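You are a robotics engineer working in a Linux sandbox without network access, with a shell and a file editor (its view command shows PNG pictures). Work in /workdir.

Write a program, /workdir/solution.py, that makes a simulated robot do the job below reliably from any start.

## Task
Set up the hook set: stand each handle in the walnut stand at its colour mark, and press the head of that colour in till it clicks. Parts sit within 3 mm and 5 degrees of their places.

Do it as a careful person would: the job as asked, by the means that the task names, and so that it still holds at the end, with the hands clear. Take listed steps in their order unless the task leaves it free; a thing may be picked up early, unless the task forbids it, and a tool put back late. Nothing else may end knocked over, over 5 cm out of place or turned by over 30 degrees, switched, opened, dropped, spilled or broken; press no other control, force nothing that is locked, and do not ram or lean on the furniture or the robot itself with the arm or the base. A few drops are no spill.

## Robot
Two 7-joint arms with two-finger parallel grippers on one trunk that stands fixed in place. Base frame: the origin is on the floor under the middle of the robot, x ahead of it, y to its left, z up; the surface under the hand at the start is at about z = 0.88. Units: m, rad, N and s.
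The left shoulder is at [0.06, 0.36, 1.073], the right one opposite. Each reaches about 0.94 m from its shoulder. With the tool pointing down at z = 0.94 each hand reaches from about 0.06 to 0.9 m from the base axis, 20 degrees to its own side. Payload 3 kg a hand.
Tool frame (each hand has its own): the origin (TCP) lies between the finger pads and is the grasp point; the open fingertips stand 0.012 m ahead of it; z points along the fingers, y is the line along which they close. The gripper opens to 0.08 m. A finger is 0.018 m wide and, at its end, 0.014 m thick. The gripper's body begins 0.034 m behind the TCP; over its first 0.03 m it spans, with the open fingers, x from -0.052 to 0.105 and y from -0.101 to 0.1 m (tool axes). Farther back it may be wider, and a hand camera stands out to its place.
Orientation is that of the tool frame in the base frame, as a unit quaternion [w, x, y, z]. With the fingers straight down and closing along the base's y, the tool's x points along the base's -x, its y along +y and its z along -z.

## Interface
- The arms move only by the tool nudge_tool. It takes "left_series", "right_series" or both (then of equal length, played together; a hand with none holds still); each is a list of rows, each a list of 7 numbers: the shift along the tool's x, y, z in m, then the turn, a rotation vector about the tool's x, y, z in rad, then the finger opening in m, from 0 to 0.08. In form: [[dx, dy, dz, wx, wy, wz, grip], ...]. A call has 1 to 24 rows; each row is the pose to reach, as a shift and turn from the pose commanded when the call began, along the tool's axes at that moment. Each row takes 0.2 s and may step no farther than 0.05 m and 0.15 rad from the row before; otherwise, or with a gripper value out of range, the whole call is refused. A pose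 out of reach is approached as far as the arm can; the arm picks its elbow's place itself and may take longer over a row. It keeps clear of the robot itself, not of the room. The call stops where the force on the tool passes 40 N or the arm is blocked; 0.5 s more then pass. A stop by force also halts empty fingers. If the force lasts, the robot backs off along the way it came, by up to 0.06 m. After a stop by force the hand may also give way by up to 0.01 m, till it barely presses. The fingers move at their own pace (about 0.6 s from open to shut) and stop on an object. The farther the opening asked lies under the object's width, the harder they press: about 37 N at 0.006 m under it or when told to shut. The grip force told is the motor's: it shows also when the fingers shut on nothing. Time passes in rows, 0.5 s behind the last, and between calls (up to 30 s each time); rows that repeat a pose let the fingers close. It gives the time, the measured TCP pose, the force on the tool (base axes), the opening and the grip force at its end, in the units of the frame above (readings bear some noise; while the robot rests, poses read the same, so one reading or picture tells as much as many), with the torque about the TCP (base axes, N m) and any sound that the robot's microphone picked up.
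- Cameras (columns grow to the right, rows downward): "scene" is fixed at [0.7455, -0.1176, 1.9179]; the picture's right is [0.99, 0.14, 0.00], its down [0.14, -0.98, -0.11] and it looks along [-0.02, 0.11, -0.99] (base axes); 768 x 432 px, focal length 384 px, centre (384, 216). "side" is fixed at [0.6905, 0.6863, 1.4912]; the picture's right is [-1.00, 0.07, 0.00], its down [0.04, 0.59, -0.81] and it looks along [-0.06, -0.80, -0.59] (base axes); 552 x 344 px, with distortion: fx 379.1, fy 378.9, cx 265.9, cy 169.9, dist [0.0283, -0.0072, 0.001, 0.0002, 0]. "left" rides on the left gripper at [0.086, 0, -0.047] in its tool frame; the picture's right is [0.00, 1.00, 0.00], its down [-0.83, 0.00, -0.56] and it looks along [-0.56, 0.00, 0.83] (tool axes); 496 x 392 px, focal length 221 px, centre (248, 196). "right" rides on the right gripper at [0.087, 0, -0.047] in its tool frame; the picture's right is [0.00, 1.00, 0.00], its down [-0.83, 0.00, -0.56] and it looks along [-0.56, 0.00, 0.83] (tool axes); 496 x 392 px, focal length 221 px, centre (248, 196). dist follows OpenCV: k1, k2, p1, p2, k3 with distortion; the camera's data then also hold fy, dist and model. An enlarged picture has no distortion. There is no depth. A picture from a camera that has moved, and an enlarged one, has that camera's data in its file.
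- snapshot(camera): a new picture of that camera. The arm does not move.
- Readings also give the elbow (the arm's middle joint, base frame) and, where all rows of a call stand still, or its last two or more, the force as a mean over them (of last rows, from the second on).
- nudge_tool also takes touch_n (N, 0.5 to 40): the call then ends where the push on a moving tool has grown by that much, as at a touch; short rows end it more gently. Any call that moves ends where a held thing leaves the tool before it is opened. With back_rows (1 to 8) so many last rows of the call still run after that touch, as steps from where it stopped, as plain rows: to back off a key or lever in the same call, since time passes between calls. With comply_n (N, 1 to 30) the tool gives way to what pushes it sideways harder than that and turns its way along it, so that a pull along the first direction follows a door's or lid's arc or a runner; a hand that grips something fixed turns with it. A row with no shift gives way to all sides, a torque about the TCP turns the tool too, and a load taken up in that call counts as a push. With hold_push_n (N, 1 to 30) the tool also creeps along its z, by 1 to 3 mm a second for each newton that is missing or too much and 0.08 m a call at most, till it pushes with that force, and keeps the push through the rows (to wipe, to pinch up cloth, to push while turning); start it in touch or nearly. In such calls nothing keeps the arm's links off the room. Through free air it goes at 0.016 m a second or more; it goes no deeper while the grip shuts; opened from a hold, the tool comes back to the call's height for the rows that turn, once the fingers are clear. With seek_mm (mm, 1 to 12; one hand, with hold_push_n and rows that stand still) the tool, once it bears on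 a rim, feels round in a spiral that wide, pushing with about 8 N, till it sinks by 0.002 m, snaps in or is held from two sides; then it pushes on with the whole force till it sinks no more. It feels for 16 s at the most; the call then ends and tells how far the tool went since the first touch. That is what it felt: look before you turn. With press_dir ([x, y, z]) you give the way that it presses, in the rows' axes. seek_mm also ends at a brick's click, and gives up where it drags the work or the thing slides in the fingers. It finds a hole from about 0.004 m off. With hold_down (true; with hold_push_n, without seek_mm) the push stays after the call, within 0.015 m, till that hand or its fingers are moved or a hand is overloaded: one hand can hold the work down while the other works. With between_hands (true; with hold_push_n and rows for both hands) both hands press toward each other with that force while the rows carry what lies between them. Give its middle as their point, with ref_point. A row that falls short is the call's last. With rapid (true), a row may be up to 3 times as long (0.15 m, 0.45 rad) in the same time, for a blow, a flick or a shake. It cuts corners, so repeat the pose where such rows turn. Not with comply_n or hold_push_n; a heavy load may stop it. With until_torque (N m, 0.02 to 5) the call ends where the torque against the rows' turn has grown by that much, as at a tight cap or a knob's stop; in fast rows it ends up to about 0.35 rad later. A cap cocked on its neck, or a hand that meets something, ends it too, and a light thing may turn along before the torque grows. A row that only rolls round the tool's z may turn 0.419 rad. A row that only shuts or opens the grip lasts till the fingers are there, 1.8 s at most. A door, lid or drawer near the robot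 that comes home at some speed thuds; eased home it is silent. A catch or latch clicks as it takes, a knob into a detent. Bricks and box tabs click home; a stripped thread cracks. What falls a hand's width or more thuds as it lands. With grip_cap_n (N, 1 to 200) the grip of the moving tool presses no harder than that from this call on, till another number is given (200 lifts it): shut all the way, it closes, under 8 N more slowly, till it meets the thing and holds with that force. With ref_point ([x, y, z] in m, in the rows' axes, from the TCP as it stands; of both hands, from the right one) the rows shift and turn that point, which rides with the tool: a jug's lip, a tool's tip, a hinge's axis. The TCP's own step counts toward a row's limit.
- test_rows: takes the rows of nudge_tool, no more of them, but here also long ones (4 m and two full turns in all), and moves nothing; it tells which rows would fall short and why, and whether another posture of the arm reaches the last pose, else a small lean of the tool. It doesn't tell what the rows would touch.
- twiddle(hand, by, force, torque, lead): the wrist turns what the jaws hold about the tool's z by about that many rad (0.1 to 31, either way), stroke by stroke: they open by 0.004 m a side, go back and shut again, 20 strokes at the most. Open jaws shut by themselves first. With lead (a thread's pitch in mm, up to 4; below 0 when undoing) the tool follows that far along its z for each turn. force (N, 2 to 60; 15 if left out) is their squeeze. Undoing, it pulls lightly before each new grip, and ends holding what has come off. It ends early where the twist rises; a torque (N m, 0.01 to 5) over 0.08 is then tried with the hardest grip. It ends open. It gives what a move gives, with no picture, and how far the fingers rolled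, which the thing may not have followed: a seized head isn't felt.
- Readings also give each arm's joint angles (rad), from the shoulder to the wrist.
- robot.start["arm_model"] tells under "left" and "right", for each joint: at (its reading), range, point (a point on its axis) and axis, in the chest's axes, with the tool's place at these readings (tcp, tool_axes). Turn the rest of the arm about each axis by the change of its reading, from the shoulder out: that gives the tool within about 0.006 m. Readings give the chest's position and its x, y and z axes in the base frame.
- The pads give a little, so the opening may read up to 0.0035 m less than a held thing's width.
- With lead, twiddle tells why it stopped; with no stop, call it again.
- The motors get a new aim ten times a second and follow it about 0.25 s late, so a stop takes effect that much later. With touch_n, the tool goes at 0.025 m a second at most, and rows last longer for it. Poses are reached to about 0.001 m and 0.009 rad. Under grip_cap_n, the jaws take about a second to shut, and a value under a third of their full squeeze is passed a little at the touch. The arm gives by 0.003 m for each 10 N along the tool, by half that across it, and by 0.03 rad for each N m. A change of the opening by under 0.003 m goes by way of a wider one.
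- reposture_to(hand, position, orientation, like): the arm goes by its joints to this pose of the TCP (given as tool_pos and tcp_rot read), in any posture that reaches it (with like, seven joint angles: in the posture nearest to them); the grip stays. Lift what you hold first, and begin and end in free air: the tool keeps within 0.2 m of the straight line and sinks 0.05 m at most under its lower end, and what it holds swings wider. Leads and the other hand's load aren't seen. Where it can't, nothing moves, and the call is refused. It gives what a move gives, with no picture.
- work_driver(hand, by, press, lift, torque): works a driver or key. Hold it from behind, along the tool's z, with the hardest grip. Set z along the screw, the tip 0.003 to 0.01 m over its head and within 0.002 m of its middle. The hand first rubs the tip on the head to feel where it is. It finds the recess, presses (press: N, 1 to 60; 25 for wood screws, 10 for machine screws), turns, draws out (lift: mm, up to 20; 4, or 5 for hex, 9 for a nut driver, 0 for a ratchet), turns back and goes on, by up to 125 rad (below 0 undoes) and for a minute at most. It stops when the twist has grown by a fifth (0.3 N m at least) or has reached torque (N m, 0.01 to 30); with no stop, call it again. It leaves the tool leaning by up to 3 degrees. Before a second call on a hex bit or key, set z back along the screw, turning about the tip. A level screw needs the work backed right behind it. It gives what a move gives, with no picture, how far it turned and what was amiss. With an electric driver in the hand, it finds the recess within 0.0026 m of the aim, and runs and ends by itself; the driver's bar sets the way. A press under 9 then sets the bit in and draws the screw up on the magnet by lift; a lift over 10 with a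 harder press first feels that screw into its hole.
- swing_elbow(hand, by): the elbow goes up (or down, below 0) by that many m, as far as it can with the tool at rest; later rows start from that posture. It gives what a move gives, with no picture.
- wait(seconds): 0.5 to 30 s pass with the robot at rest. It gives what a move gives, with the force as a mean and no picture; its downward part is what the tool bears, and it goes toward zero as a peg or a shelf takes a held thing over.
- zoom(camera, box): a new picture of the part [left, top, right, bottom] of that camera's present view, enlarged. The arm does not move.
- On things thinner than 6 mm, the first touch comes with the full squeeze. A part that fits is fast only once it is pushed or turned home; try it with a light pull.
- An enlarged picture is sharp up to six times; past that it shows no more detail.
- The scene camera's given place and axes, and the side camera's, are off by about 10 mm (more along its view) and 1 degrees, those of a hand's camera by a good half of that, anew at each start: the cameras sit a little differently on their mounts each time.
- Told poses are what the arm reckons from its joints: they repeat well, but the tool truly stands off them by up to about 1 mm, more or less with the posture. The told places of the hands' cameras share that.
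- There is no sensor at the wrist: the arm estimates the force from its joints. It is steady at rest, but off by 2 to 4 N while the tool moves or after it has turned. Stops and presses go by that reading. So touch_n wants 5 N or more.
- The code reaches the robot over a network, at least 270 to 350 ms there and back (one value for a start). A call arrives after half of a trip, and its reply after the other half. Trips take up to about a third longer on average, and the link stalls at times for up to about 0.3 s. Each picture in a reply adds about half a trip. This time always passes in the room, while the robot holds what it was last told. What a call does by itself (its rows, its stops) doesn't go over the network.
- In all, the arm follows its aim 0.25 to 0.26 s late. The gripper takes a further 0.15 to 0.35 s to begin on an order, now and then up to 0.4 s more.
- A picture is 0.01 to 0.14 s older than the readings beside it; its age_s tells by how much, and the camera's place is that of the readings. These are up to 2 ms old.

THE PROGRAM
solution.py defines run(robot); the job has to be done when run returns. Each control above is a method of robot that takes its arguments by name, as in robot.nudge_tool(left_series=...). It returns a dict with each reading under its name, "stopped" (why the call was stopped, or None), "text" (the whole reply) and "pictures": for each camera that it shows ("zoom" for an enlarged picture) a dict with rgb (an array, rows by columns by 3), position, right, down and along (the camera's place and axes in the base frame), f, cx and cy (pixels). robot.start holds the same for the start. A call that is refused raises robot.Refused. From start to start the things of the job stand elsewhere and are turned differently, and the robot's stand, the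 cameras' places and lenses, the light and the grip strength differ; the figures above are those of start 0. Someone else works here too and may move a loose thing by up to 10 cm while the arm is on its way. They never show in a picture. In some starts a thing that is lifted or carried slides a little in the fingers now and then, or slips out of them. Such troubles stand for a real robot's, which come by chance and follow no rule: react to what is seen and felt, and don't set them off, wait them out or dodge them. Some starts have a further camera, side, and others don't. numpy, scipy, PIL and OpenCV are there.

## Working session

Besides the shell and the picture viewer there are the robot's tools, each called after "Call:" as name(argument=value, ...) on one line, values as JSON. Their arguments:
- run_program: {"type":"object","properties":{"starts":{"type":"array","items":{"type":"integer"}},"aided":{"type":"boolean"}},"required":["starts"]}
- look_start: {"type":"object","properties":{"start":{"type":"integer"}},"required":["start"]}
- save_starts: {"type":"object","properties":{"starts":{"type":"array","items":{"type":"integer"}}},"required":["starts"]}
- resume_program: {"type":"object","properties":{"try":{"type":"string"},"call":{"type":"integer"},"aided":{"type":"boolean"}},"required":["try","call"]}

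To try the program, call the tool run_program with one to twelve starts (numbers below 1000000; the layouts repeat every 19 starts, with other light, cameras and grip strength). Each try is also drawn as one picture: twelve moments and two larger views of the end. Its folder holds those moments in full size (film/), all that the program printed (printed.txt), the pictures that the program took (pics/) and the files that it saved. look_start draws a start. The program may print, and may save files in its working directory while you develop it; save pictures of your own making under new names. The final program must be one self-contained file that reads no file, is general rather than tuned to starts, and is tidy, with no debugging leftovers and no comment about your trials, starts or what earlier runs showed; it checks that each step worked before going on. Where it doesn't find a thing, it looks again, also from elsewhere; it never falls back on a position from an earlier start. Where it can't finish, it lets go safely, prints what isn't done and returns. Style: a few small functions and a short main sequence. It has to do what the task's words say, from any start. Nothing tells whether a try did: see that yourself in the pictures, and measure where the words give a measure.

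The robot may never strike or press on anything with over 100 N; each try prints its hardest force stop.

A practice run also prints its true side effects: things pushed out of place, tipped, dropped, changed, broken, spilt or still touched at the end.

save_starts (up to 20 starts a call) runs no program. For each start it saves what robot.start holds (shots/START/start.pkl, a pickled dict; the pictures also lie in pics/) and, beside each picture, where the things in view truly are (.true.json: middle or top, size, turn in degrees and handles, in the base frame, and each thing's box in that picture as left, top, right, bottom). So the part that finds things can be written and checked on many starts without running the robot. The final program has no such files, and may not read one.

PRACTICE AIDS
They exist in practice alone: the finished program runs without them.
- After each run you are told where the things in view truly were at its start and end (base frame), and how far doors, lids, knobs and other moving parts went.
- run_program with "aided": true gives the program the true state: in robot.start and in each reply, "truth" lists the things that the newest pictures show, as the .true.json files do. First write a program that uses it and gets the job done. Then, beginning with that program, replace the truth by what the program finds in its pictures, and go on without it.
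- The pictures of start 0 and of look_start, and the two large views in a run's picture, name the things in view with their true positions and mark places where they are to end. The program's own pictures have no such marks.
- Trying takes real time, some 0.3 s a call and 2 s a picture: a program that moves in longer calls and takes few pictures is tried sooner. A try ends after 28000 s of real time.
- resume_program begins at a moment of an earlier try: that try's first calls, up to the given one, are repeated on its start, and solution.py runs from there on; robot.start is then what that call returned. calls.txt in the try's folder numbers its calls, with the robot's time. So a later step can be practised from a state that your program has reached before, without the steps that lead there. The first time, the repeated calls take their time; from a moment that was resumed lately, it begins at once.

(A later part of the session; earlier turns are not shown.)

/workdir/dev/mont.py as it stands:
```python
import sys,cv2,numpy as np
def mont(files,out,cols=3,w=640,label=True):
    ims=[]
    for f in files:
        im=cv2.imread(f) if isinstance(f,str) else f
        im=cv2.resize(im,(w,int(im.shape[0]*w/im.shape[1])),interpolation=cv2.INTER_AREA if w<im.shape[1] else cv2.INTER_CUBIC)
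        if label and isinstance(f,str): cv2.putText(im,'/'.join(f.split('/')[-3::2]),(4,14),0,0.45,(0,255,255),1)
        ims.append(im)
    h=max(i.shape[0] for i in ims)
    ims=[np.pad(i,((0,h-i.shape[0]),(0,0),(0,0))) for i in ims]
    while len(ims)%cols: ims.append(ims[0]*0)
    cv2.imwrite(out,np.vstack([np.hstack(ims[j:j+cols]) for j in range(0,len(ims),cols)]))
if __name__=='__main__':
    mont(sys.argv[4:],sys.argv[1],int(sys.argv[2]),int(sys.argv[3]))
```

Call:
run_program(starts=[112,113,114,115,116,117,118,5003,20417,77771,314159,905512])

```text
start 112: the program ran to its end; ended at 667 s after 319 calls; force stops 0; side effects: none; picture: runs/023_start112/film.png
truly, at the start (base frame, m): walnut hook stand middle [0.798, 0.042, 0.902], turned -148.0 degrees; hook handle middle [0.832, 0.336, 0.932], turned -85.0 degrees; hook handle middle [0.786, 0.307, 0.932], turned -85.0 degrees; hook handle middle [0.841, 0.24, 0.932], turned -85.0 degrees; hook handle middle [0.795, 0.212, 0.932], turned -85.0 degrees; hook handle middle [0.782, 0.355, 0.932], turned -85.0 degrees; hook handle middle [0.836, 0.288, 0.932], turned -85.0 degrees; hook handle middle [0.791, 0.26, 0.932], turned -85.0 degrees; hook head middle [0.744, -0.273, 0.933], turned -58.0 degrees; hook head middle [0.773, -0.227, 0.933], turned -58.0 degrees; hook head middle [0.694, -0.191, 0.933], turned -58.0 degrees; hook head middle [0.748, -0.187, 0.933], turned -58.0 degrees; hook head middle [0.798, -0.268, 0.933], turned -58.0 degrees; hook head middle [0.77, -0.314, 0.933], turned -58.0 degrees; hook head middle [0.719, -0.232, 0.933], turned -58.0 degrees; head block middle [0.752, -0.24, 0.892], turned -58.0 degrees
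truly, at the end (base frame, m): walnut hook stand middle [0.795, 0.043, 0.902], turned -137.0 degrees; hook handle middle [0.9, 0.122, 0.938], turned -92.0 degrees; hook handle middle [0.868, 0.092, 0.938], turned -92.0 degrees; hook handle middle [0.836, 0.062, 0.938], turned -87.0 degrees; hook handle middle [0.805, 0.032, 0.938], turned -88.0 degrees; hook handle middle [0.772, 0.003, 0.938], turned -100.0 degrees; hook handle middle [0.74, -0.028, 0.938], turned -98.0 degrees; hook handle middle [0.708, -0.058, 0.938], turned -109.0 degrees; hook head middle [0.9, 0.122, 1.013], turned -38.0 degrees; hook head middle [0.868, 0.092, 1.013], turned -43.0 degrees; hook head middle [0.836, 0.062, 1.014], turned -72.0 degrees; hook head middle [0.805, 0.032, 1.013], turned -44.0 degrees; hook head middle [0.772, 0.003, 1.013], turned -41.0 degrees; hook head middle [0.74, -0.028, 1.014], turned -36.0 degrees; hook head middle [0.708, -0.058, 1.013], turned -45.0 degrees; head block middle [0.752, -0.24, 0.892], turned -58.0 degrees
All seven hooks stand at their marks.

start 113: the program ran to its end; ended at 619 s after 301 calls; force stops 0; side effects: none; picture: runs/023_start113/film.png
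truly, at the start (base frame, m): walnut hook stand middle [0.797, 0.029, 0.902], turned 118.0 degrees; hook handle middle [0.793, 0.378, 0.932], turned -109.0 degrees; hook handle middle [0.74, 0.371, 0.932], turned -109.0 degrees; hook handle middle [0.761, 0.287, 0.932], turned -109.0 degrees; hook handle middle [0.708, 0.281, 0.932], turned -109.0 degrees; hook handle middle [0.756, 0.416, 0.932], turned -109.0 degrees; hook handle middle [0.777, 0.332, 0.932], turned -109.0 degrees; hook handle middle [0.724, 0.326, 0.932], turned -109.0 degrees; hook head middle [0.689, -0.282, 0.933], turned -115.0 degrees; hook head middle [0.742, -0.281, 0.933], turned -115.0 degrees; hook head middle [0.729, -0.195, 0.933], turned -115.0 degrees; hook head middle [0.763, -0.237, 0.933], turned -115.0 degrees; hook head middle [0.722, -0.324, 0.933], turned -115.0 degrees; hook head middle [0.668, -0.326, 0.933], turned -115.0 degrees; hook head middle [0.709, -0.239, 0.933], turned -115.0 degrees; head block middle [0.721, -0.271, 0.892], turned -115.0 degrees
truly, at the end (base frame, m): walnut hook stand middle [0.791, 0.025, 0.902], turned 117.0 degrees; hook handle middle [0.838, -0.101, 0.938], turned -138.0 degrees; hook handle middle [0.818, -0.061, 0.938], turned -137.0 degrees; hook handle middle [0.798, -0.021, 0.938], turned -136.0 degrees; hook handle middle [0.779, 0.018, 0.938], turned -130.0 degrees; hook handle middle [0.759, 0.058, 0.938], turned -138.0 degrees; hook handle middle [0.739, 0.097, 0.938], turned -132.0 degrees; hook handle middle [0.719, 0.137, 0.938], turned -128.0 degrees; hook head middle [0.838, -0.101, 1.013], turned -104.0 degrees; hook head middle [0.818, -0.061, 1.013], turned -100.0 degrees; hook head middle [0.798, -0.021, 1.013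], turned -106.0 degrees; hook head middle [0.779, 0.018, 1.014], turned -98.0 degrees; hook head middle [0.759, 0.058, 1.013], turned -87.0 degrees; hook head middle [0.739, 0.097, 1.013], turned -83.0 degrees; hook head middle [0.719, 0.137, 1.013], turned -82.0 degrees; handle block middle [0.755, 0.34, 0.895], turned -109.0 degrees
All seven hooks stand at their marks.

start 114: the program ran to its end; ended at 627 s after 296 calls; force stops 0; side effects: none; picture: runs/023_start114/film.png
truly, at the start (base frame, m): walnut hook stand middle [0.792, -0.062, 0.902], turned -62.0 degrees; hook handle middle [0.707, 0.315, 0.932], turned -57.0 degrees; hook handle middle [0.68, 0.268, 0.932], turned -57.0 degrees; hook handle middle [0.76, 0.234, 0.932], turned -57.0 degrees; hook handle middle [0.733, 0.188, 0.932], turned -57.0 degrees; hook handle middle [0.654, 0.308, 0.932], turned -57.0 degrees; hook handle middle [0.734, 0.274, 0.932], turned -57.0 degrees; hook handle middle [0.707, 0.228, 0.932], turned -57.0 degrees; hook head middle [0.786, -0.371, 0.933], turned -89.0 degrees; hook head middle [0.834, -0.346, 0.933], turned -89.0 degrees; hook head middle [0.785, -0.275, 0.933], turned -89.0 degrees; hook head middle [0.833, -0.298, 0.933], turned -89.0 degrees; hook head middle [0.834, -0.394, 0.933], turned -89.0 degrees; hook head middle [0.787, -0.419, 0.933], turned -89.0 degrees; hook head middle [0.785, -0.323, 0.933], turned -89.0 degrees; handle block middle [0.714, 0.261, 0.895], turned -57.0 degrees
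truly, at the end (base frame, m): walnut hook stand middle [0.79, -0.052, 0.902], turned -63.0 degrees; hook handle middle [0.744, 0.072, 0.938], turned -79.0 degrees; hook handle middle [0.764, 0.033, 0.938], turned -78.0 degrees; hook handle middle [0.784, -0.006, 0.938], turned -79.0 degrees; hook handle middle [0.803, -0.046, 0.938], turned -73.0 degrees; hook handle middle [0.822, -0.085, 0.938], turned -83.0 degrees; hook handle middle [0.842, -0.124, 0.938], turned -83.0 degrees; hook handle middle [0.862, -0.164, 0.938], turned -58.0 degrees; hook head middle [0.744, 0.073, 1.013], turned -56.0 degrees; hook head middle [0.764, 0.033, 1.014], turned -61.0 degrees; hook head middle [0.783, -0.006, 1.013], turned -71.0 degrees; hook head middle [0.803, -0.046, 1.013], turned -71.0 degrees; hook head middle [0.822, -0.085, 1.013], turned -67.0 degrees; hook head middle [0.842, -0.124, 1.013], turned -66.0 degrees; hook head middle [0.862, -0.164, 1.013], turned -79.0 degrees; handle block middle [0.714, 0.261, 0.895], turned -57.0 degrees
All seven hooks stand at their marks.

start 115: the program ran to its end; ended at 828 s after 406 calls; force stops 0; side effects: none; picture: runs/023_start115/film.png
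truly, at the start (base frame, m): walnut hook stand middle [0.86, -0.056, 0.902], turned 0.0 degrees; hook handle middle [0.806, 0.255, 0.932], turned -123.0 degrees; hook handle middle [0.753, 0.261, 0.932], turned -123.0 degrees; hook handle middle [0.753, 0.174, 0.932], turned -123.0 degrees; hook handle middle [0.7, 0.181, 0.932], turned -123.0 degrees; hook handle middle [0.779, 0.301, 0.932], turned -123.0 degrees; hook handle middle [0.78, 0.215, 0.932], turned -123.0 degrees; hook handle middle [0.727, 0.221, 0.932], turned -123.0 degrees; hook head middle [0.791, -0.318, 0.933], turned -90.0 degrees; hook head middle [0.839, -0.293, 0.933], turned -90.0 degrees; hook head middle [0.79, -0.222, 0.933], turned -90.0 degrees; hook head middle [0.839, -0.245, 0.933], turned -90.0 degrees; hook head middle [0.839, -0.341, 0.933], turned -90.0 degrees; hook head middle [0.792, -0.366, 0.933], turned -90.0 degrees; hook head middle [0.791, -0.27, 0.933], turned -90.0 degrees; handle block middle [0.76, 0.228, 0.895], turned -123.0 degrees
truly, at the end (base frame, m): walnut hook stand middle [0.85, -0.042, 0.902], turned 8.0 degrees; hook handle middle [0.717, -0.045, 0.938], turned -71.0 degrees; hook handle middle [0.76, -0.04, 0.938], turned -145.0 degrees; hook handle middle [0.804, -0.034, 0.938], turned 172.0 degrees; hook handle middle [0.847, -0.028, 0.938], turned -120.0 degrees; hook handle middle [0.891, -0.022, 0.938], turned -128.0 degrees; hook handle middle [0.935, -0.016, 0.938], turned -159.0 degrees; hook handle middle [0.978, -0.01, 0.938], turned -157.0 degrees; hook head middle [0.717, -0.045, 1.013], turned -68.0 degrees; hook head middle [0.761, -0.04, 1.014], turned -71.0 degrees; hook head middle [0.804, -0.034, 1.013], turned -77.0 degrees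; hook head middle [0.848, -0.028, 1.013], turned -119.0 degrees; hook head middle [0.891, -0.022, 1.013], turned -109.0 degrees; hook head middle [0.935, -0.016, 1.014], turned -98.0 degrees; hook head middle [0.979, -0.01, 1.014], turned -110.0 degrees; head block middle [0.815, -0.295, 0.892], turned -90.0 degrees
All seven hooks stand at their marks.

start 116: the program ran to its end; ended at 652 s after 303 calls; force stops 0; side effects: none; picture: runs/023_start116/film.png
truly, at the start (base frame, m): walnut hook stand middle [0.796, -0.024, 0.902], turned 166.0 degrees; hook handle middle [0.712, 0.361, 0.932], turned -58.0 degrees; hook handle middle [0.684, 0.315, 0.932], turned -58.0 degrees; hook handle middle [0.762, 0.279, 0.932], turned -58.0 degrees; hook handle middle [0.734, 0.234, 0.932], turned -58.0 degrees; hook handle middle [0.658, 0.356, 0.932], turned -58.0 degrees; hook handle middle [0.737, 0.32, 0.932], turned -58.0 degrees; hook handle middle [0.709, 0.274, 0.932], turned -58.0 degrees; hook head middle [0.728, -0.282, 0.933], turned -70.0 degrees; hook head middle [0.765, -0.243, 0.933], turned -70.0 degrees; hook head middle [0.695, -0.191, 0.933], turned -70.0 degrees; hook head middle [0.748, -0.197, 0.933], turned -70.0 degrees; hook head middle [0.781, -0.288, 0.933], turned -70.0 degrees; hook head middle [0.744, -0.327, 0.933], turned -70.0 degrees; hook head middle [0.711, -0.236, 0.933], turned -70.0 degrees; handle block middle [0.717, 0.307, 0.895], turned -58.0 degrees
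truly, at the end (base frame, m): walnut hook stand middle [0.793, -0.028, 0.902], turned 163.0 degrees; hook handle middle [0.916, -0.079, 0.938], turned -67.0 degrees; hook handle middle [0.873, -0.066, 0.938], turned -62.0 degrees; hook handle middle [0.831, -0.053, 0.938], turned -62.0 degrees; hook handle middle [0.789, -0.041, 0.938], turned -79.0 degrees; hook handle middle [0.748, -0.028, 0.938], turned -87.0 degrees; hook handle middle [0.705, -0.015, 0.938], turned -91.0 degrees; hook handle middle [0.663, -0.003, 0.938], turned -91.0 degrees; hook head middle [0.916, -0.079, 1.013], turned -34.0 degrees; hook head middle [0.873, -0.066, 1.013], turned -35.0 degrees; hook head middle [0.831, -0.053, 1.013], turned -63.0 degrees; hook head middle [0.789, -0.041, 1.013], turned -59.0 degrees; hook head middle [0.747, -0.028, 1.014], turned -50.0 degrees; hook head middle [0.705, -0.015, 1.014], turned -45.0 degrees; hook head middle [0.663, -0.003, 1.013], turned -49.0 degrees; handle block middle [0.717, 0.307, 0.895], turned -58.0 degrees
All seven hooks stand at their marks.

start 117: the program ran to its end; ended at 665 s after 326 calls; force stops 0; side effects: none; picture: runs/023_start117/film.png
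truly, at the start (base frame, m): walnut hook stand middle [0.841, 0.059, 0.902], turned -77.0 degrees; hook handle middle [0.832, 0.412, 0.932], turned -98.0 degrees; hook handle middle [0.781, 0.395, 0.932], turned -98.0 degrees; hook handle middle [0.819, 0.317, 0.932], turned -98.0 degrees; hook handle middle [0.768, 0.3, 0.932], turned -98.0 degrees; hook handle middle [0.788, 0.442, 0.932], turned -98.0 degrees; hook handle middle [0.825, 0.364, 0.932], turned -98.0 degrees; hook handle middle [0.774, 0.347, 0.932], turned -98.0 degrees; hook head middle [0.703, -0.283, 0.933], turned -77.0 degrees; hook head middle [0.744, -0.249, 0.933], turned -77.0 degrees; hook head middle [0.682, -0.189, 0.933], turned -77.0 degrees; hook head middle [0.734, -0.202, 0.933], turned -77.0 degrees; hook head middle [0.755, -0.296, 0.933], turned -77.0 degrees; hook head middle [0.713, -0.33, 0.933], turned -77.0 degrees; hook head middle [0.692, -0.236, 0.933], turned -77.0 degrees; head block middle [0.721, -0.254, 0.892], turned -77.0 degrees
truly, at the end (base frame, m): walnut hook stand middle [0.833, 0.066, 0.902], turned -76.0 degrees; hook handle middle [0.814, 0.197, 0.938], turned -98.0 degrees; hook handle middle [0.825, 0.155, 0.938], turned -121.0 degrees; hook handle middle [0.835, 0.112, 0.938], turned -125.0 degrees; hook handle middle [0.846, 0.069, 0.938], turned -113.0 degrees; hook handle middle [0.857, 0.026, 0.938], turned -118.0 degrees; hook handle middle [0.867, -0.016, 0.938], turned -116.0 degrees; hook handle middle [0.878, -0.059, 0.938], turned -127.0 degrees; hook head middle [0.814, 0.197, 1.014], turned -22.0 degrees; hook head middle [0.825, 0.155, 1.013], turned -47.0 degrees; hook head middle [0.835, 0.111, 1.013], turned -57.0 degrees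; hook head middle [0.846, 0.069, 1.013], turned -58.0 degrees; hook head middle [0.857, 0.026, 1.013], turned -53.0 degrees; hook head middle [0.867, -0.016, 1.014], turned -55.0 degrees; hook head middle [0.878, -0.059, 1.014], turned -72.0 degrees; handle block middle [0.801, 0.368, 0.895], turned -98.0 degrees
All seven hooks stand at their marks.

start 118: the program ran to its end; ended at 681 s after 328 calls; force stops 0; side effects: none; picture: runs/023_start118/film.png
truly, at the start (base frame, m): walnut hook stand middle [0.817, 0.051, 0.902], turned 47.0 degrees; hook handle middle [0.781, 0.437, 0.932], turned -89.0 degrees; hook handle middle [0.733, 0.412, 0.932], turned -89.0 degrees; hook handle middle [0.782, 0.341, 0.932], turned -89.0 degrees; hook handle middle [0.734, 0.316, 0.932], turned -89.0 degrees; hook handle middle [0.733, 0.46, 0.932], turned -89.0 degrees; hook handle middle [0.782, 0.389, 0.932], turned -89.0 degrees; hook handle middle [0.734, 0.364, 0.932], turned -89.0 degrees; hook head middle [0.728, -0.278, 0.933], turned -58.0 degrees; hook head middle [0.756, -0.232, 0.933], turned -58.0 degrees; hook head middle [0.678, -0.196, 0.933], turned -58.0 degrees; hook head middle [0.731, -0.191, 0.933], turned -58.0 degrees; hook head middle [0.781, -0.273, 0.933], turned -58.0 degrees; hook head middle [0.753, -0.319, 0.933], turned -58.0 degrees; hook head middle [0.703, -0.237, 0.933], turned -58.0 degrees; head block middle [0.736, -0.245, 0.892], turned -58.0 degrees
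truly, at the end (base frame, m): walnut hook stand middle [0.808, 0.056, 0.902], turned 53.0 degrees; hook handle middle [0.718, -0.043, 0.938], turned -112.0 degrees; hook handle middle [0.743, -0.007, 0.938], turned -112.0 degrees; hook handle middle [0.77, 0.029, 0.938], turned -112.0 degrees; hook handle middle [0.796, 0.064, 0.938], turned -102.0 degrees; hook handle middle [0.822, 0.099, 0.938], turned -111.0 degrees; hook handle middle [0.848, 0.134, 0.938], turned -112.0 degrees; hook handle middle [0.874, 0.17, 0.938], turned -103.0 degrees; hook head middle [0.717, -0.043, 1.013], turned -42.0 degrees; hook head middle [0.743, -0.007, 1.013], turned -45.0 degrees; hook head middle [0.77, 0.029, 1.013], turned -45.0 degrees; hook head middle [0.796, 0.064, 1.014], turned -34.0 degrees; hook head middle [0.822, 0.099, 1.014], turned -41.0 degrees; hook head middle [0.848, 0.134, 1.014], turned -31.0 degrees; hook head middle [0.875, 0.17, 1.014], turned -39.0 degrees; handle block middle [0.758, 0.389, 0.895], turned -89.0 degrees
All seven hooks stand at their marks.

start 5003: the program ran to its end; ended at 723 s after 349 calls; force stops 0; side effects: none; picture: runs/023_start5003/film.png
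truly, at the start (base frame, m): walnut hook stand middle [0.904, 0.017, 0.902], turned 100.0 degrees; hook handle middle [0.766, 0.244, 0.932], turned -95.0 degrees; hook handle middle [0.716, 0.224, 0.932], turned -95.0 degrees; hook handle middle [0.758, 0.148, 0.932], turned -95.0 degrees; hook handle middle [0.708, 0.128, 0.932], turned -95.0 degrees; hook handle middle [0.72, 0.272, 0.932], turned -95.0 degrees; hook handle middle [0.762, 0.196, 0.932], turned -95.0 degrees; hook handle middle [0.712, 0.176, 0.932], turned -95.0 degrees; hook head middle [0.675, -0.356, 0.933], turned -105.0 degrees; hook head middle [0.728, -0.345, 0.933], turned -105.0 degrees; hook head middle [0.7, -0.263, 0.933], turned -105.0 degrees; hook head middle [0.74, -0.299, 0.933], turned -105.0 degrees; hook head middle [0.716, -0.392, 0.933], turned -105.0 degrees; hook head middle [0.663, -0.403, 0.933], turned -105.0 degrees; hook head middle [0.688, -0.31, 0.933], turned -105.0 degrees; handle block middle [0.738, 0.198, 0.895], turned -95.0 degrees
truly, at the end (base frame, m): walnut hook stand middle [0.89, 0.003, 0.902], turned 90.0 degrees; hook handle middle [0.877, -0.13, 0.938], turned -105.0 degrees; hook handle middle [0.877, -0.086, 0.938], turned -105.0 degrees; hook handle middle [0.877, -0.042, 0.938], turned -105.0 degrees; hook handle middle [0.876, 0.002, 0.938], turned -104.0 degrees; hook handle middle [0.876, 0.046, 0.938], turned -107.0 degrees; hook handle middle [0.876, 0.091, 0.938], turned -103.0 degrees; hook handle middle [0.877, 0.135, 0.938], turned -91.0 degrees; hook head middle [0.877, -0.13, 1.013], turned -113.0 degrees; hook head middle [0.877, -0.086, 1.013], turned -111.0 degrees; hook head middle [0.877, -0.042, 1.013], turned -115.0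 degrees; hook head middle [0.876, 0.002, 1.013], turned -109.0 degrees; hook head middle [0.876, 0.046, 1.014], turned -97.0 degrees; hook head middle [0.876, 0.091, 1.013], turned -97.0 degrees; hook head middle [0.877, 0.135, 1.014], turned -67.0 degrees; head block middle [0.705, -0.338, 0.892], turned -105.0 degrees
All seven hooks stand at their marks.

start 20417: the program ran to its end; ended at 673 s after 323 calls; force stops 0; side effects: none; picture: runs/023_start20417/film.png
truly, at the start (base frame, m): walnut hook stand middle [0.778, 0.052, 0.902], turned -164.0 degrees; hook handle middle [0.843, 0.302, 0.932], turned -114.0 degrees; hook handle middle [0.789, 0.299, 0.932], turned -114.0 degrees; hook handle middle [0.804, 0.214, 0.932], turned -114.0 degrees; hook handle middle [0.75, 0.211, 0.932], turned -114.0 degrees; hook handle middle [0.808, 0.343, 0.932], turned -114.0 degrees; hook handle middle [0.823, 0.258, 0.932], turned -114.0 degrees; hook handle middle [0.77, 0.255, 0.932], turned -114.0 degrees; hook head middle [0.776, -0.188, 0.933], turned -126.0 degrees; hook head middle [0.829, -0.197, 0.933], turned -126.0 degrees; hook head middle [0.832, -0.11, 0.933], turned -126.0 degrees; hook head middle [0.857, -0.158, 0.933], turned -126.0 degrees; hook head middle [0.801, -0.236, 0.933], turned -126.0 degrees; hook head middle [0.748, -0.227, 0.933], turned -126.0 degrees; hook head middle [0.804, -0.149, 0.933], turned -126.0 degrees; handle block middle [0.801, 0.268, 0.895], turned -114.0 degrees
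truly, at the end (base frame, m): walnut hook stand middle [0.768, 0.038, 0.902], turned -177.0 degrees; hook handle middle [0.901, 0.03, 0.938], turned -133.0 degrees; hook handle middle [0.857, 0.028, 0.938], turned -139.0 degrees; hook handle middle [0.813, 0.026, 0.938], turned -125.0 degrees; hook handle middle [0.769, 0.024, 0.938], turned -132.0 degrees; hook handle middle [0.725, 0.022, 0.938], turned -152.0 degrees; hook handle middle [0.681, 0.019, 0.938], turned -149.0 degrees; hook handle middle [0.638, 0.016, 0.938], turned -162.0 degrees; hook head middle [0.901, 0.03, 1.013], turned -103.0 degrees; hook head middle [0.857, 0.028, 1.014], turned -104.0 degrees; hook head middle [0.813, 0.026, 1.013], turned -121.0 degrees; hook head middle [0.769, 0.024, 1.014], turned -111.0 degrees; hook head middle [0.726, 0.021, 1.014], turned -105.0 degrees; hook head middle [0.681, 0.019, 1.014], turned -104.0 degrees; hook head middle [0.638, 0.016, 1.013], turned -108.0 degrees; handle block middle [0.801, 0.267, 0.895], turned -114.0 degrees
All seven hooks stand at their marks.

start 77771: the program ran to its end; ended at 678 s after 320 calls; force stops 0; side effects: none; picture: runs/023_start77771/film.png
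truly, at the start (base frame, m): walnut hook stand middle [0.817, 0.051, 0.902], turned 47.0 degrees; hook handle middle [0.781, 0.437, 0.932], turned -89.0 degrees; hook handle middle [0.733, 0.412, 0.932], turned -89.0 degrees; hook handle middle [0.782, 0.341, 0.932], turned -89.0 degrees; hook handle middle [0.734, 0.316, 0.932], turned -89.0 degrees; hook handle middle [0.733, 0.46, 0.932], turned -89.0 degrees; hook handle middle [0.782, 0.389, 0.932], turned -89.0 degrees; hook handle middle [0.734, 0.364, 0.932], turned -89.0 degrees; hook head middle [0.728, -0.278, 0.933], turned -58.0 degrees; hook head middle [0.756, -0.232, 0.933], turned -58.0 degrees; hook head middle [0.678, -0.196, 0.933], turned -58.0 degrees; hook head middle [0.731, -0.191, 0.933], turned -58.0 degrees; hook head middle [0.781, -0.273, 0.933], turned -58.0 degrees; hook head middle [0.753, -0.319, 0.933], turned -58.0 degrees; hook head middle [0.703, -0.237, 0.933], turned -58.0 degrees; handle block middle [0.758, 0.389, 0.895], turned -89.0 degrees
truly, at the end (base frame, m): walnut hook stand middle [0.795, 0.054, 0.902], turned 53.0 degrees; hook handle middle [0.704, -0.043, 0.938], turned -112.0 degrees; hook handle middle [0.731, -0.009, 0.938], turned -113.0 degrees; hook handle middle [0.757, 0.027, 0.938], turned -112.0 degrees; hook handle middle [0.784, 0.062, 0.938], turned -102.0 degrees; hook handle middle [0.81, 0.098, 0.938], turned -112.0 degrees; hook handle middle [0.836, 0.133, 0.938], turned -108.0 degrees; hook handle middle [0.863, 0.168, 0.938], turned -103.0 degrees; hook head middle [0.704, -0.043, 1.013], turned -40.0 degrees; hook head middle [0.731, -0.008, 1.013], turned -43.0 degrees; hook head middle [0.757, 0.027, 1.013], turned -44.0 degrees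; hook head middle [0.784, 0.062, 1.013], turned -32.0 degrees; hook head middle [0.81, 0.098, 1.014], turned -36.0 degrees; hook head middle [0.836, 0.132, 1.013], turned -32.0 degrees; hook head middle [0.863, 0.167, 1.014], turned -38.0 degrees; handle block middle [0.757, 0.389, 0.895], turned -89.0 degrees
All seven hooks stand at their marks.

start 314159: the program ran to its end; ended at 727 s after 356 calls; force stops 0; side effects: none; picture: runs/023_start314159/film.png
truly, at the start (base frame, m): walnut hook stand middle [0.803, 0.081, 0.902], turned 48.0 degrees; hook handle middle [0.839, 0.397, 0.932], turned -116.0 degrees; hook handle middle [0.785, 0.397, 0.932], turned -116.0 degrees; hook handle middle [0.797, 0.311, 0.932], turned -116.0 degrees; hook handle middle [0.743, 0.31, 0.932], turned -116.0 degrees; hook handle middle [0.806, 0.44, 0.932], turned -116.0 degrees; hook handle middle [0.818, 0.354, 0.932], turned -116.0 degrees; hook handle middle [0.764, 0.353, 0.932], turned -116.0 degrees; hook head middle [0.722, -0.223, 0.933], turned -55.0 degrees; hook head middle [0.747, -0.176, 0.933], turned -55.0 degrees; hook head middle [0.667, -0.145, 0.933], turned -55.0 degrees; hook head middle [0.72, -0.137, 0.933], turned -55.0 degrees; hook head middle [0.775, -0.215, 0.933], turned -55.0 degrees; hook head middle [0.75, -0.262, 0.933], turned -55.0 degrees; hook head middle [0.694, -0.184, 0.933], turned -55.0 degrees; head block middle [0.728, -0.19, 0.892], turned -55.0 degrees
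truly, at the end (base frame, m): walnut hook stand middle [0.799, 0.1, 0.902], turned 49.0 degrees; hook handle middle [0.701, 0.011, 0.938], turned -147.0 degrees; hook handle middle [0.731, 0.044, 0.938], turned -146.0 degrees; hook handle middle [0.76, 0.077, 0.938], turned -116.0 degrees; hook handle middle [0.789, 0.11, 0.938], turned -130.0 degrees; hook handle middle [0.818, 0.143, 0.938], turned -153.0 degrees; hook handle middle [0.847, 0.176, 0.938], turned -128.0 degrees; hook handle middle [0.876, 0.209, 0.938], turned -116.0 degrees; hook head middle [0.701, 0.01, 1.013], turned -38.0 degrees; hook head middle [0.731, 0.044, 1.013], turned -39.0 degrees; hook head middle [0.76, 0.077, 1.013], turned -43.0 degrees; hook head middle [0.789, 0.11, 1.013], turned -57.0 degrees; hook head middle [0.818, 0.143, 1.014], turned -48.0 degrees; hook head middle [0.847, 0.176, 1.014], turned -44.0 degrees; hook head middle [0.876, 0.209, 1.014], turned -46.0 degrees; handle block middle [0.796, 0.365, 0.895], turned -116.0 degrees
All seven hooks stand at their marks.

start 905512: the program ran to its end; ended at 711 s after 352 calls; force stops 0; side effects: none; picture: runs/023_start905512/film.png
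truly, at the start (base frame, m): walnut hook stand middle [0.879, -0.025, 0.902], turned -91.0 degrees; hook handle middle [0.734, 0.354, 0.932], turned -109.0 degrees; hook handle middle [0.68, 0.346, 0.932], turned -109.0 degrees; hook handle middle [0.702, 0.263, 0.932], turned -109.0 degrees; hook handle middle [0.649, 0.256, 0.932], turned -109.0 degrees; hook handle middle [0.696, 0.392, 0.932], turned -109.0 degrees; hook handle middle [0.718, 0.308, 0.932], turned -109.0 degrees; hook handle middle [0.665, 0.301, 0.932], turned -109.0 degrees; hook head middle [0.705, -0.29, 0.933], turned -101.0 degrees; hook head middle [0.757, -0.276, 0.933], turned -101.0 degrees; hook head middle [0.723, -0.196, 0.933], turned -101.0 degrees; hook head middle [0.766, -0.229, 0.933], turned -101.0 degrees; hook head middle [0.747, -0.323, 0.933], turned -101.0 degrees; hook head middle [0.696, -0.337, 0.933], turned -101.0 degrees; hook head middle [0.714, -0.243, 0.933], turned -101.0 degrees; head block middle [0.733, -0.271, 0.892], turned -101.0 degrees
truly, at the end (base frame, m): walnut hook stand middle [0.866, -0.012, 0.902], turned -89.0 degrees; hook handle middle [0.879, 0.121, 0.938], turned -128.0 degrees; hook handle middle [0.88, 0.076, 0.938], turned -134.0 degrees; hook handle middle [0.88, 0.032, 0.938], turned -131.0 degrees; hook handle middle [0.88, -0.012, 0.938], turned -114.0 degrees; hook handle middle [0.881, -0.055, 0.938], turned -132.0 degrees; hook handle middle [0.882, -0.1, 0.938], turned -127.0 degrees; hook handle middle [0.882, -0.144, 0.938], turned -134.0 degrees; hook head middle [0.88, 0.121, 1.014], turned -55.0 degrees; hook head middle [0.88, 0.076, 1.014], turned -69.0 degrees; hook head middle [0.88, 0.032, 1.013], turned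 -80.0 degrees; hook head middle [0.88, -0.012, 1.013], turned -76.0 degrees; hook head middle [0.881, -0.055, 1.014], turned -76.0 degrees; hook head middle [0.882, -0.1, 1.013], turned -77.0 degrees; hook head middle [0.882, -0.144, 1.013], turned -95.0 degrees; handle block middle [0.695, 0.316, 0.895], turned -109.0 degrees
All seven hooks stand at their marks.
```

```bash
cd /workdir && cat > /tmp/chk.py <<'EOF'
import numpy as np
# start: stand at start, stand at end, red handle, pink handle, red head, pink head (the row's two ends)
D={100:((.8,.05,141),(.802,.047,141),(.895,-.046),(.69,.119),(.895,-.046),(.69,.119)),
101:((.904,.017,100),(.879,.01,98),(.885,-.123),(.846,.138),(.885,-.123),(.846,.138)),
102:((.839,.064,82),(.817,.068,77),(.774,-.058),(.833,.2),(.774,-.058),(.833,.2)),
103:((.785,.083,172),(.764,.071,169),(.89,.031),(.631,.083),(.89,.031),(.632,.083)),
104:((.813,.093,-53),(.794,.078,-50),(.721,.19),(.889,-.015),(.721,.19),(.889,-.014)),
105:((.879,-.025,-91),(.874,-.008,-89),(.885,.125),(.891,-.14),(.886,.125),(.891,-.14)),
106:((.778,.052,-164),(.774,.028,-172),(.907,.032),(.645,-.006),(.907,.032),(.645,-.006)),
107:((.778,.03,9),(.773,.006,-4),(.641,.029),(.905,.011),(.641,.029),(.905,.011)),
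108:((.803,.081,48),(.8,.085,58),(.718,-.02),(.86,.203),(.718,-.02),(.86,.203)),
109:((.76,-.024,-40),(.76,-.025,-42),(.671,.073),(.867,-.103),(.672,.073),(.867,-.103)),
110:((.788,-.055,-171),(.764,-.039,-161),(.893,-.009),(.644,-.096),(.893,-.009),(.644,-.096)),
111:((.872,.03,-85),(.847,.041,-94),(.87,.172),(.851,-.091),(.87,.172),(.852,-.091)),
112:((.798,.042,-148),(.795,.043,-137),(.9,.122),(.708,-.058),(.9,.122),(.708,-.058)),
113:((.797,.029,118),(.791,.025,117),(.838,-.101),(.719,.137),(.838,-.101),(.719,.137)),
114:((.792,-.062,-62),(.79,-.052,-63),(.744,.072),(.862,-.164),(.744,.073),(.862,-.164)),
115:((.86,-.056,0),(.85,-.042,8),(.717,-.045),(.978,-.01),(.717,-.045),(.979,-.01)),
116:((.796,-.024,166),(.793,-.028,163),(.916,-.079),(.663,-.003),(.916,-.079),(.663,-.003)),
117:((.841,.059,-77),(.833,.066,-76),(.814,.197),(.878,-.059),(.814,.197),(.878,-.059)),
118:((.817,.051,47),(.808,.056,53),(.718,-.043),(.874,.17),(.717,-.043),(.875,.17)),
5003:((.904,.017,100),(.89,.003,90),(.877,-.13),(.877,.135),(.877,-.13),(.877,.135)),
20417:((.778,.052,-164),(.768,.038,-177),(.901,.03),(.638,.016),(.901,.03),(.638,.016)),
77771:((.817,.051,47),(.795,.054,53),(.704,-.043),(.863,.168),(.704,-.043),(.863,.167)),
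314159:((.803,.081,48),(.799,.1,49),(.701,.011),(.876,.209),(.701,.01),(.876,.209)),
905512:((.879,-.025,-91),(.866,-.012,-89),(.879,.121),(.882,-.144),(.88,.121),(.882,-.144))}
w=[];m=[];t=[]
for k,(s0,s,*P) in D.items():
    a=np.radians(s[2]); R=np.array([[np.cos(a),-np.sin(a)],[np.sin(a),np.cos(a)]])
    w.append(max(np.linalg.norm(np.array(p)-s[:2]-R@[u,.014]) for p,u in zip(P,(-.132,.132)*2)))
    m.append(np.hypot(s[0]-s0[0],s[1]-s0[1])); t.append(abs(s[2]-s0[2]))
print('worst offset mm',round(max(w)*1e3,1),'stand moved mm',round(max(m)*1e3),'turned',max(t),'layouts',len({k%19 for k in D}))
EOF
python /tmp/chk.py; cd dev; python - <<'EOF'
import glob
from mont import mont
fs=[]
for r in sorted(glob.glob('/workdir/runs/02[23]_*')):
    p=sorted(glob.glob(r+'/pics/*.png'),key=lambda f:int(f.split('/')[-1].split('_')[0]))
    i=len(p)-1
    fs.append([f for f in p if 'zoom' not in f][-1])
mont(fs,'/tmp/a.png',6,330)
EOF
cd ..; md5sum solution.py runs/023_start112/solution.py
```

```text
worst offset mm 2.4 stand moved mm 29 turned 13 layouts 19
2d31e357926f9c39a9bcd0726ce7432f  solution.py
2d31e357926f9c39a9bcd0726ce7432f  runs/023_start112/solution.py
```

View /tmp/a.png

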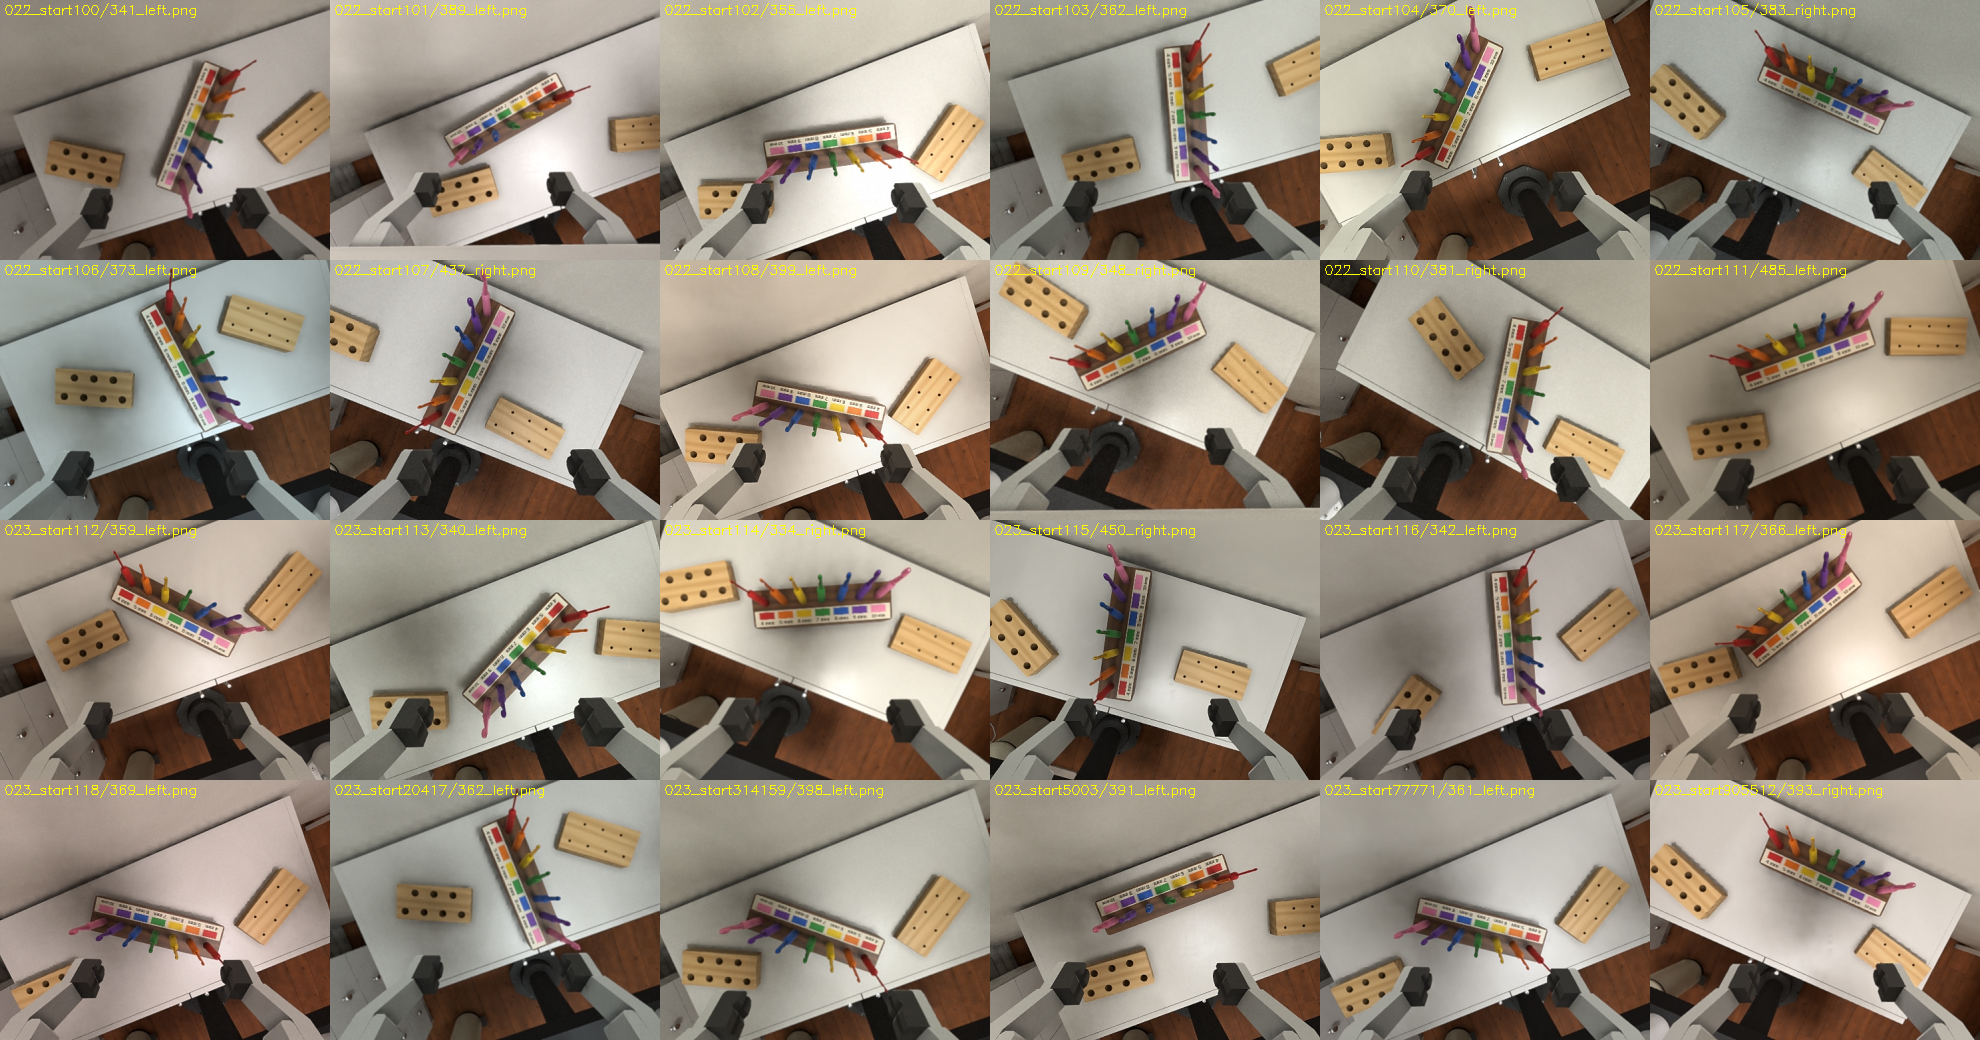

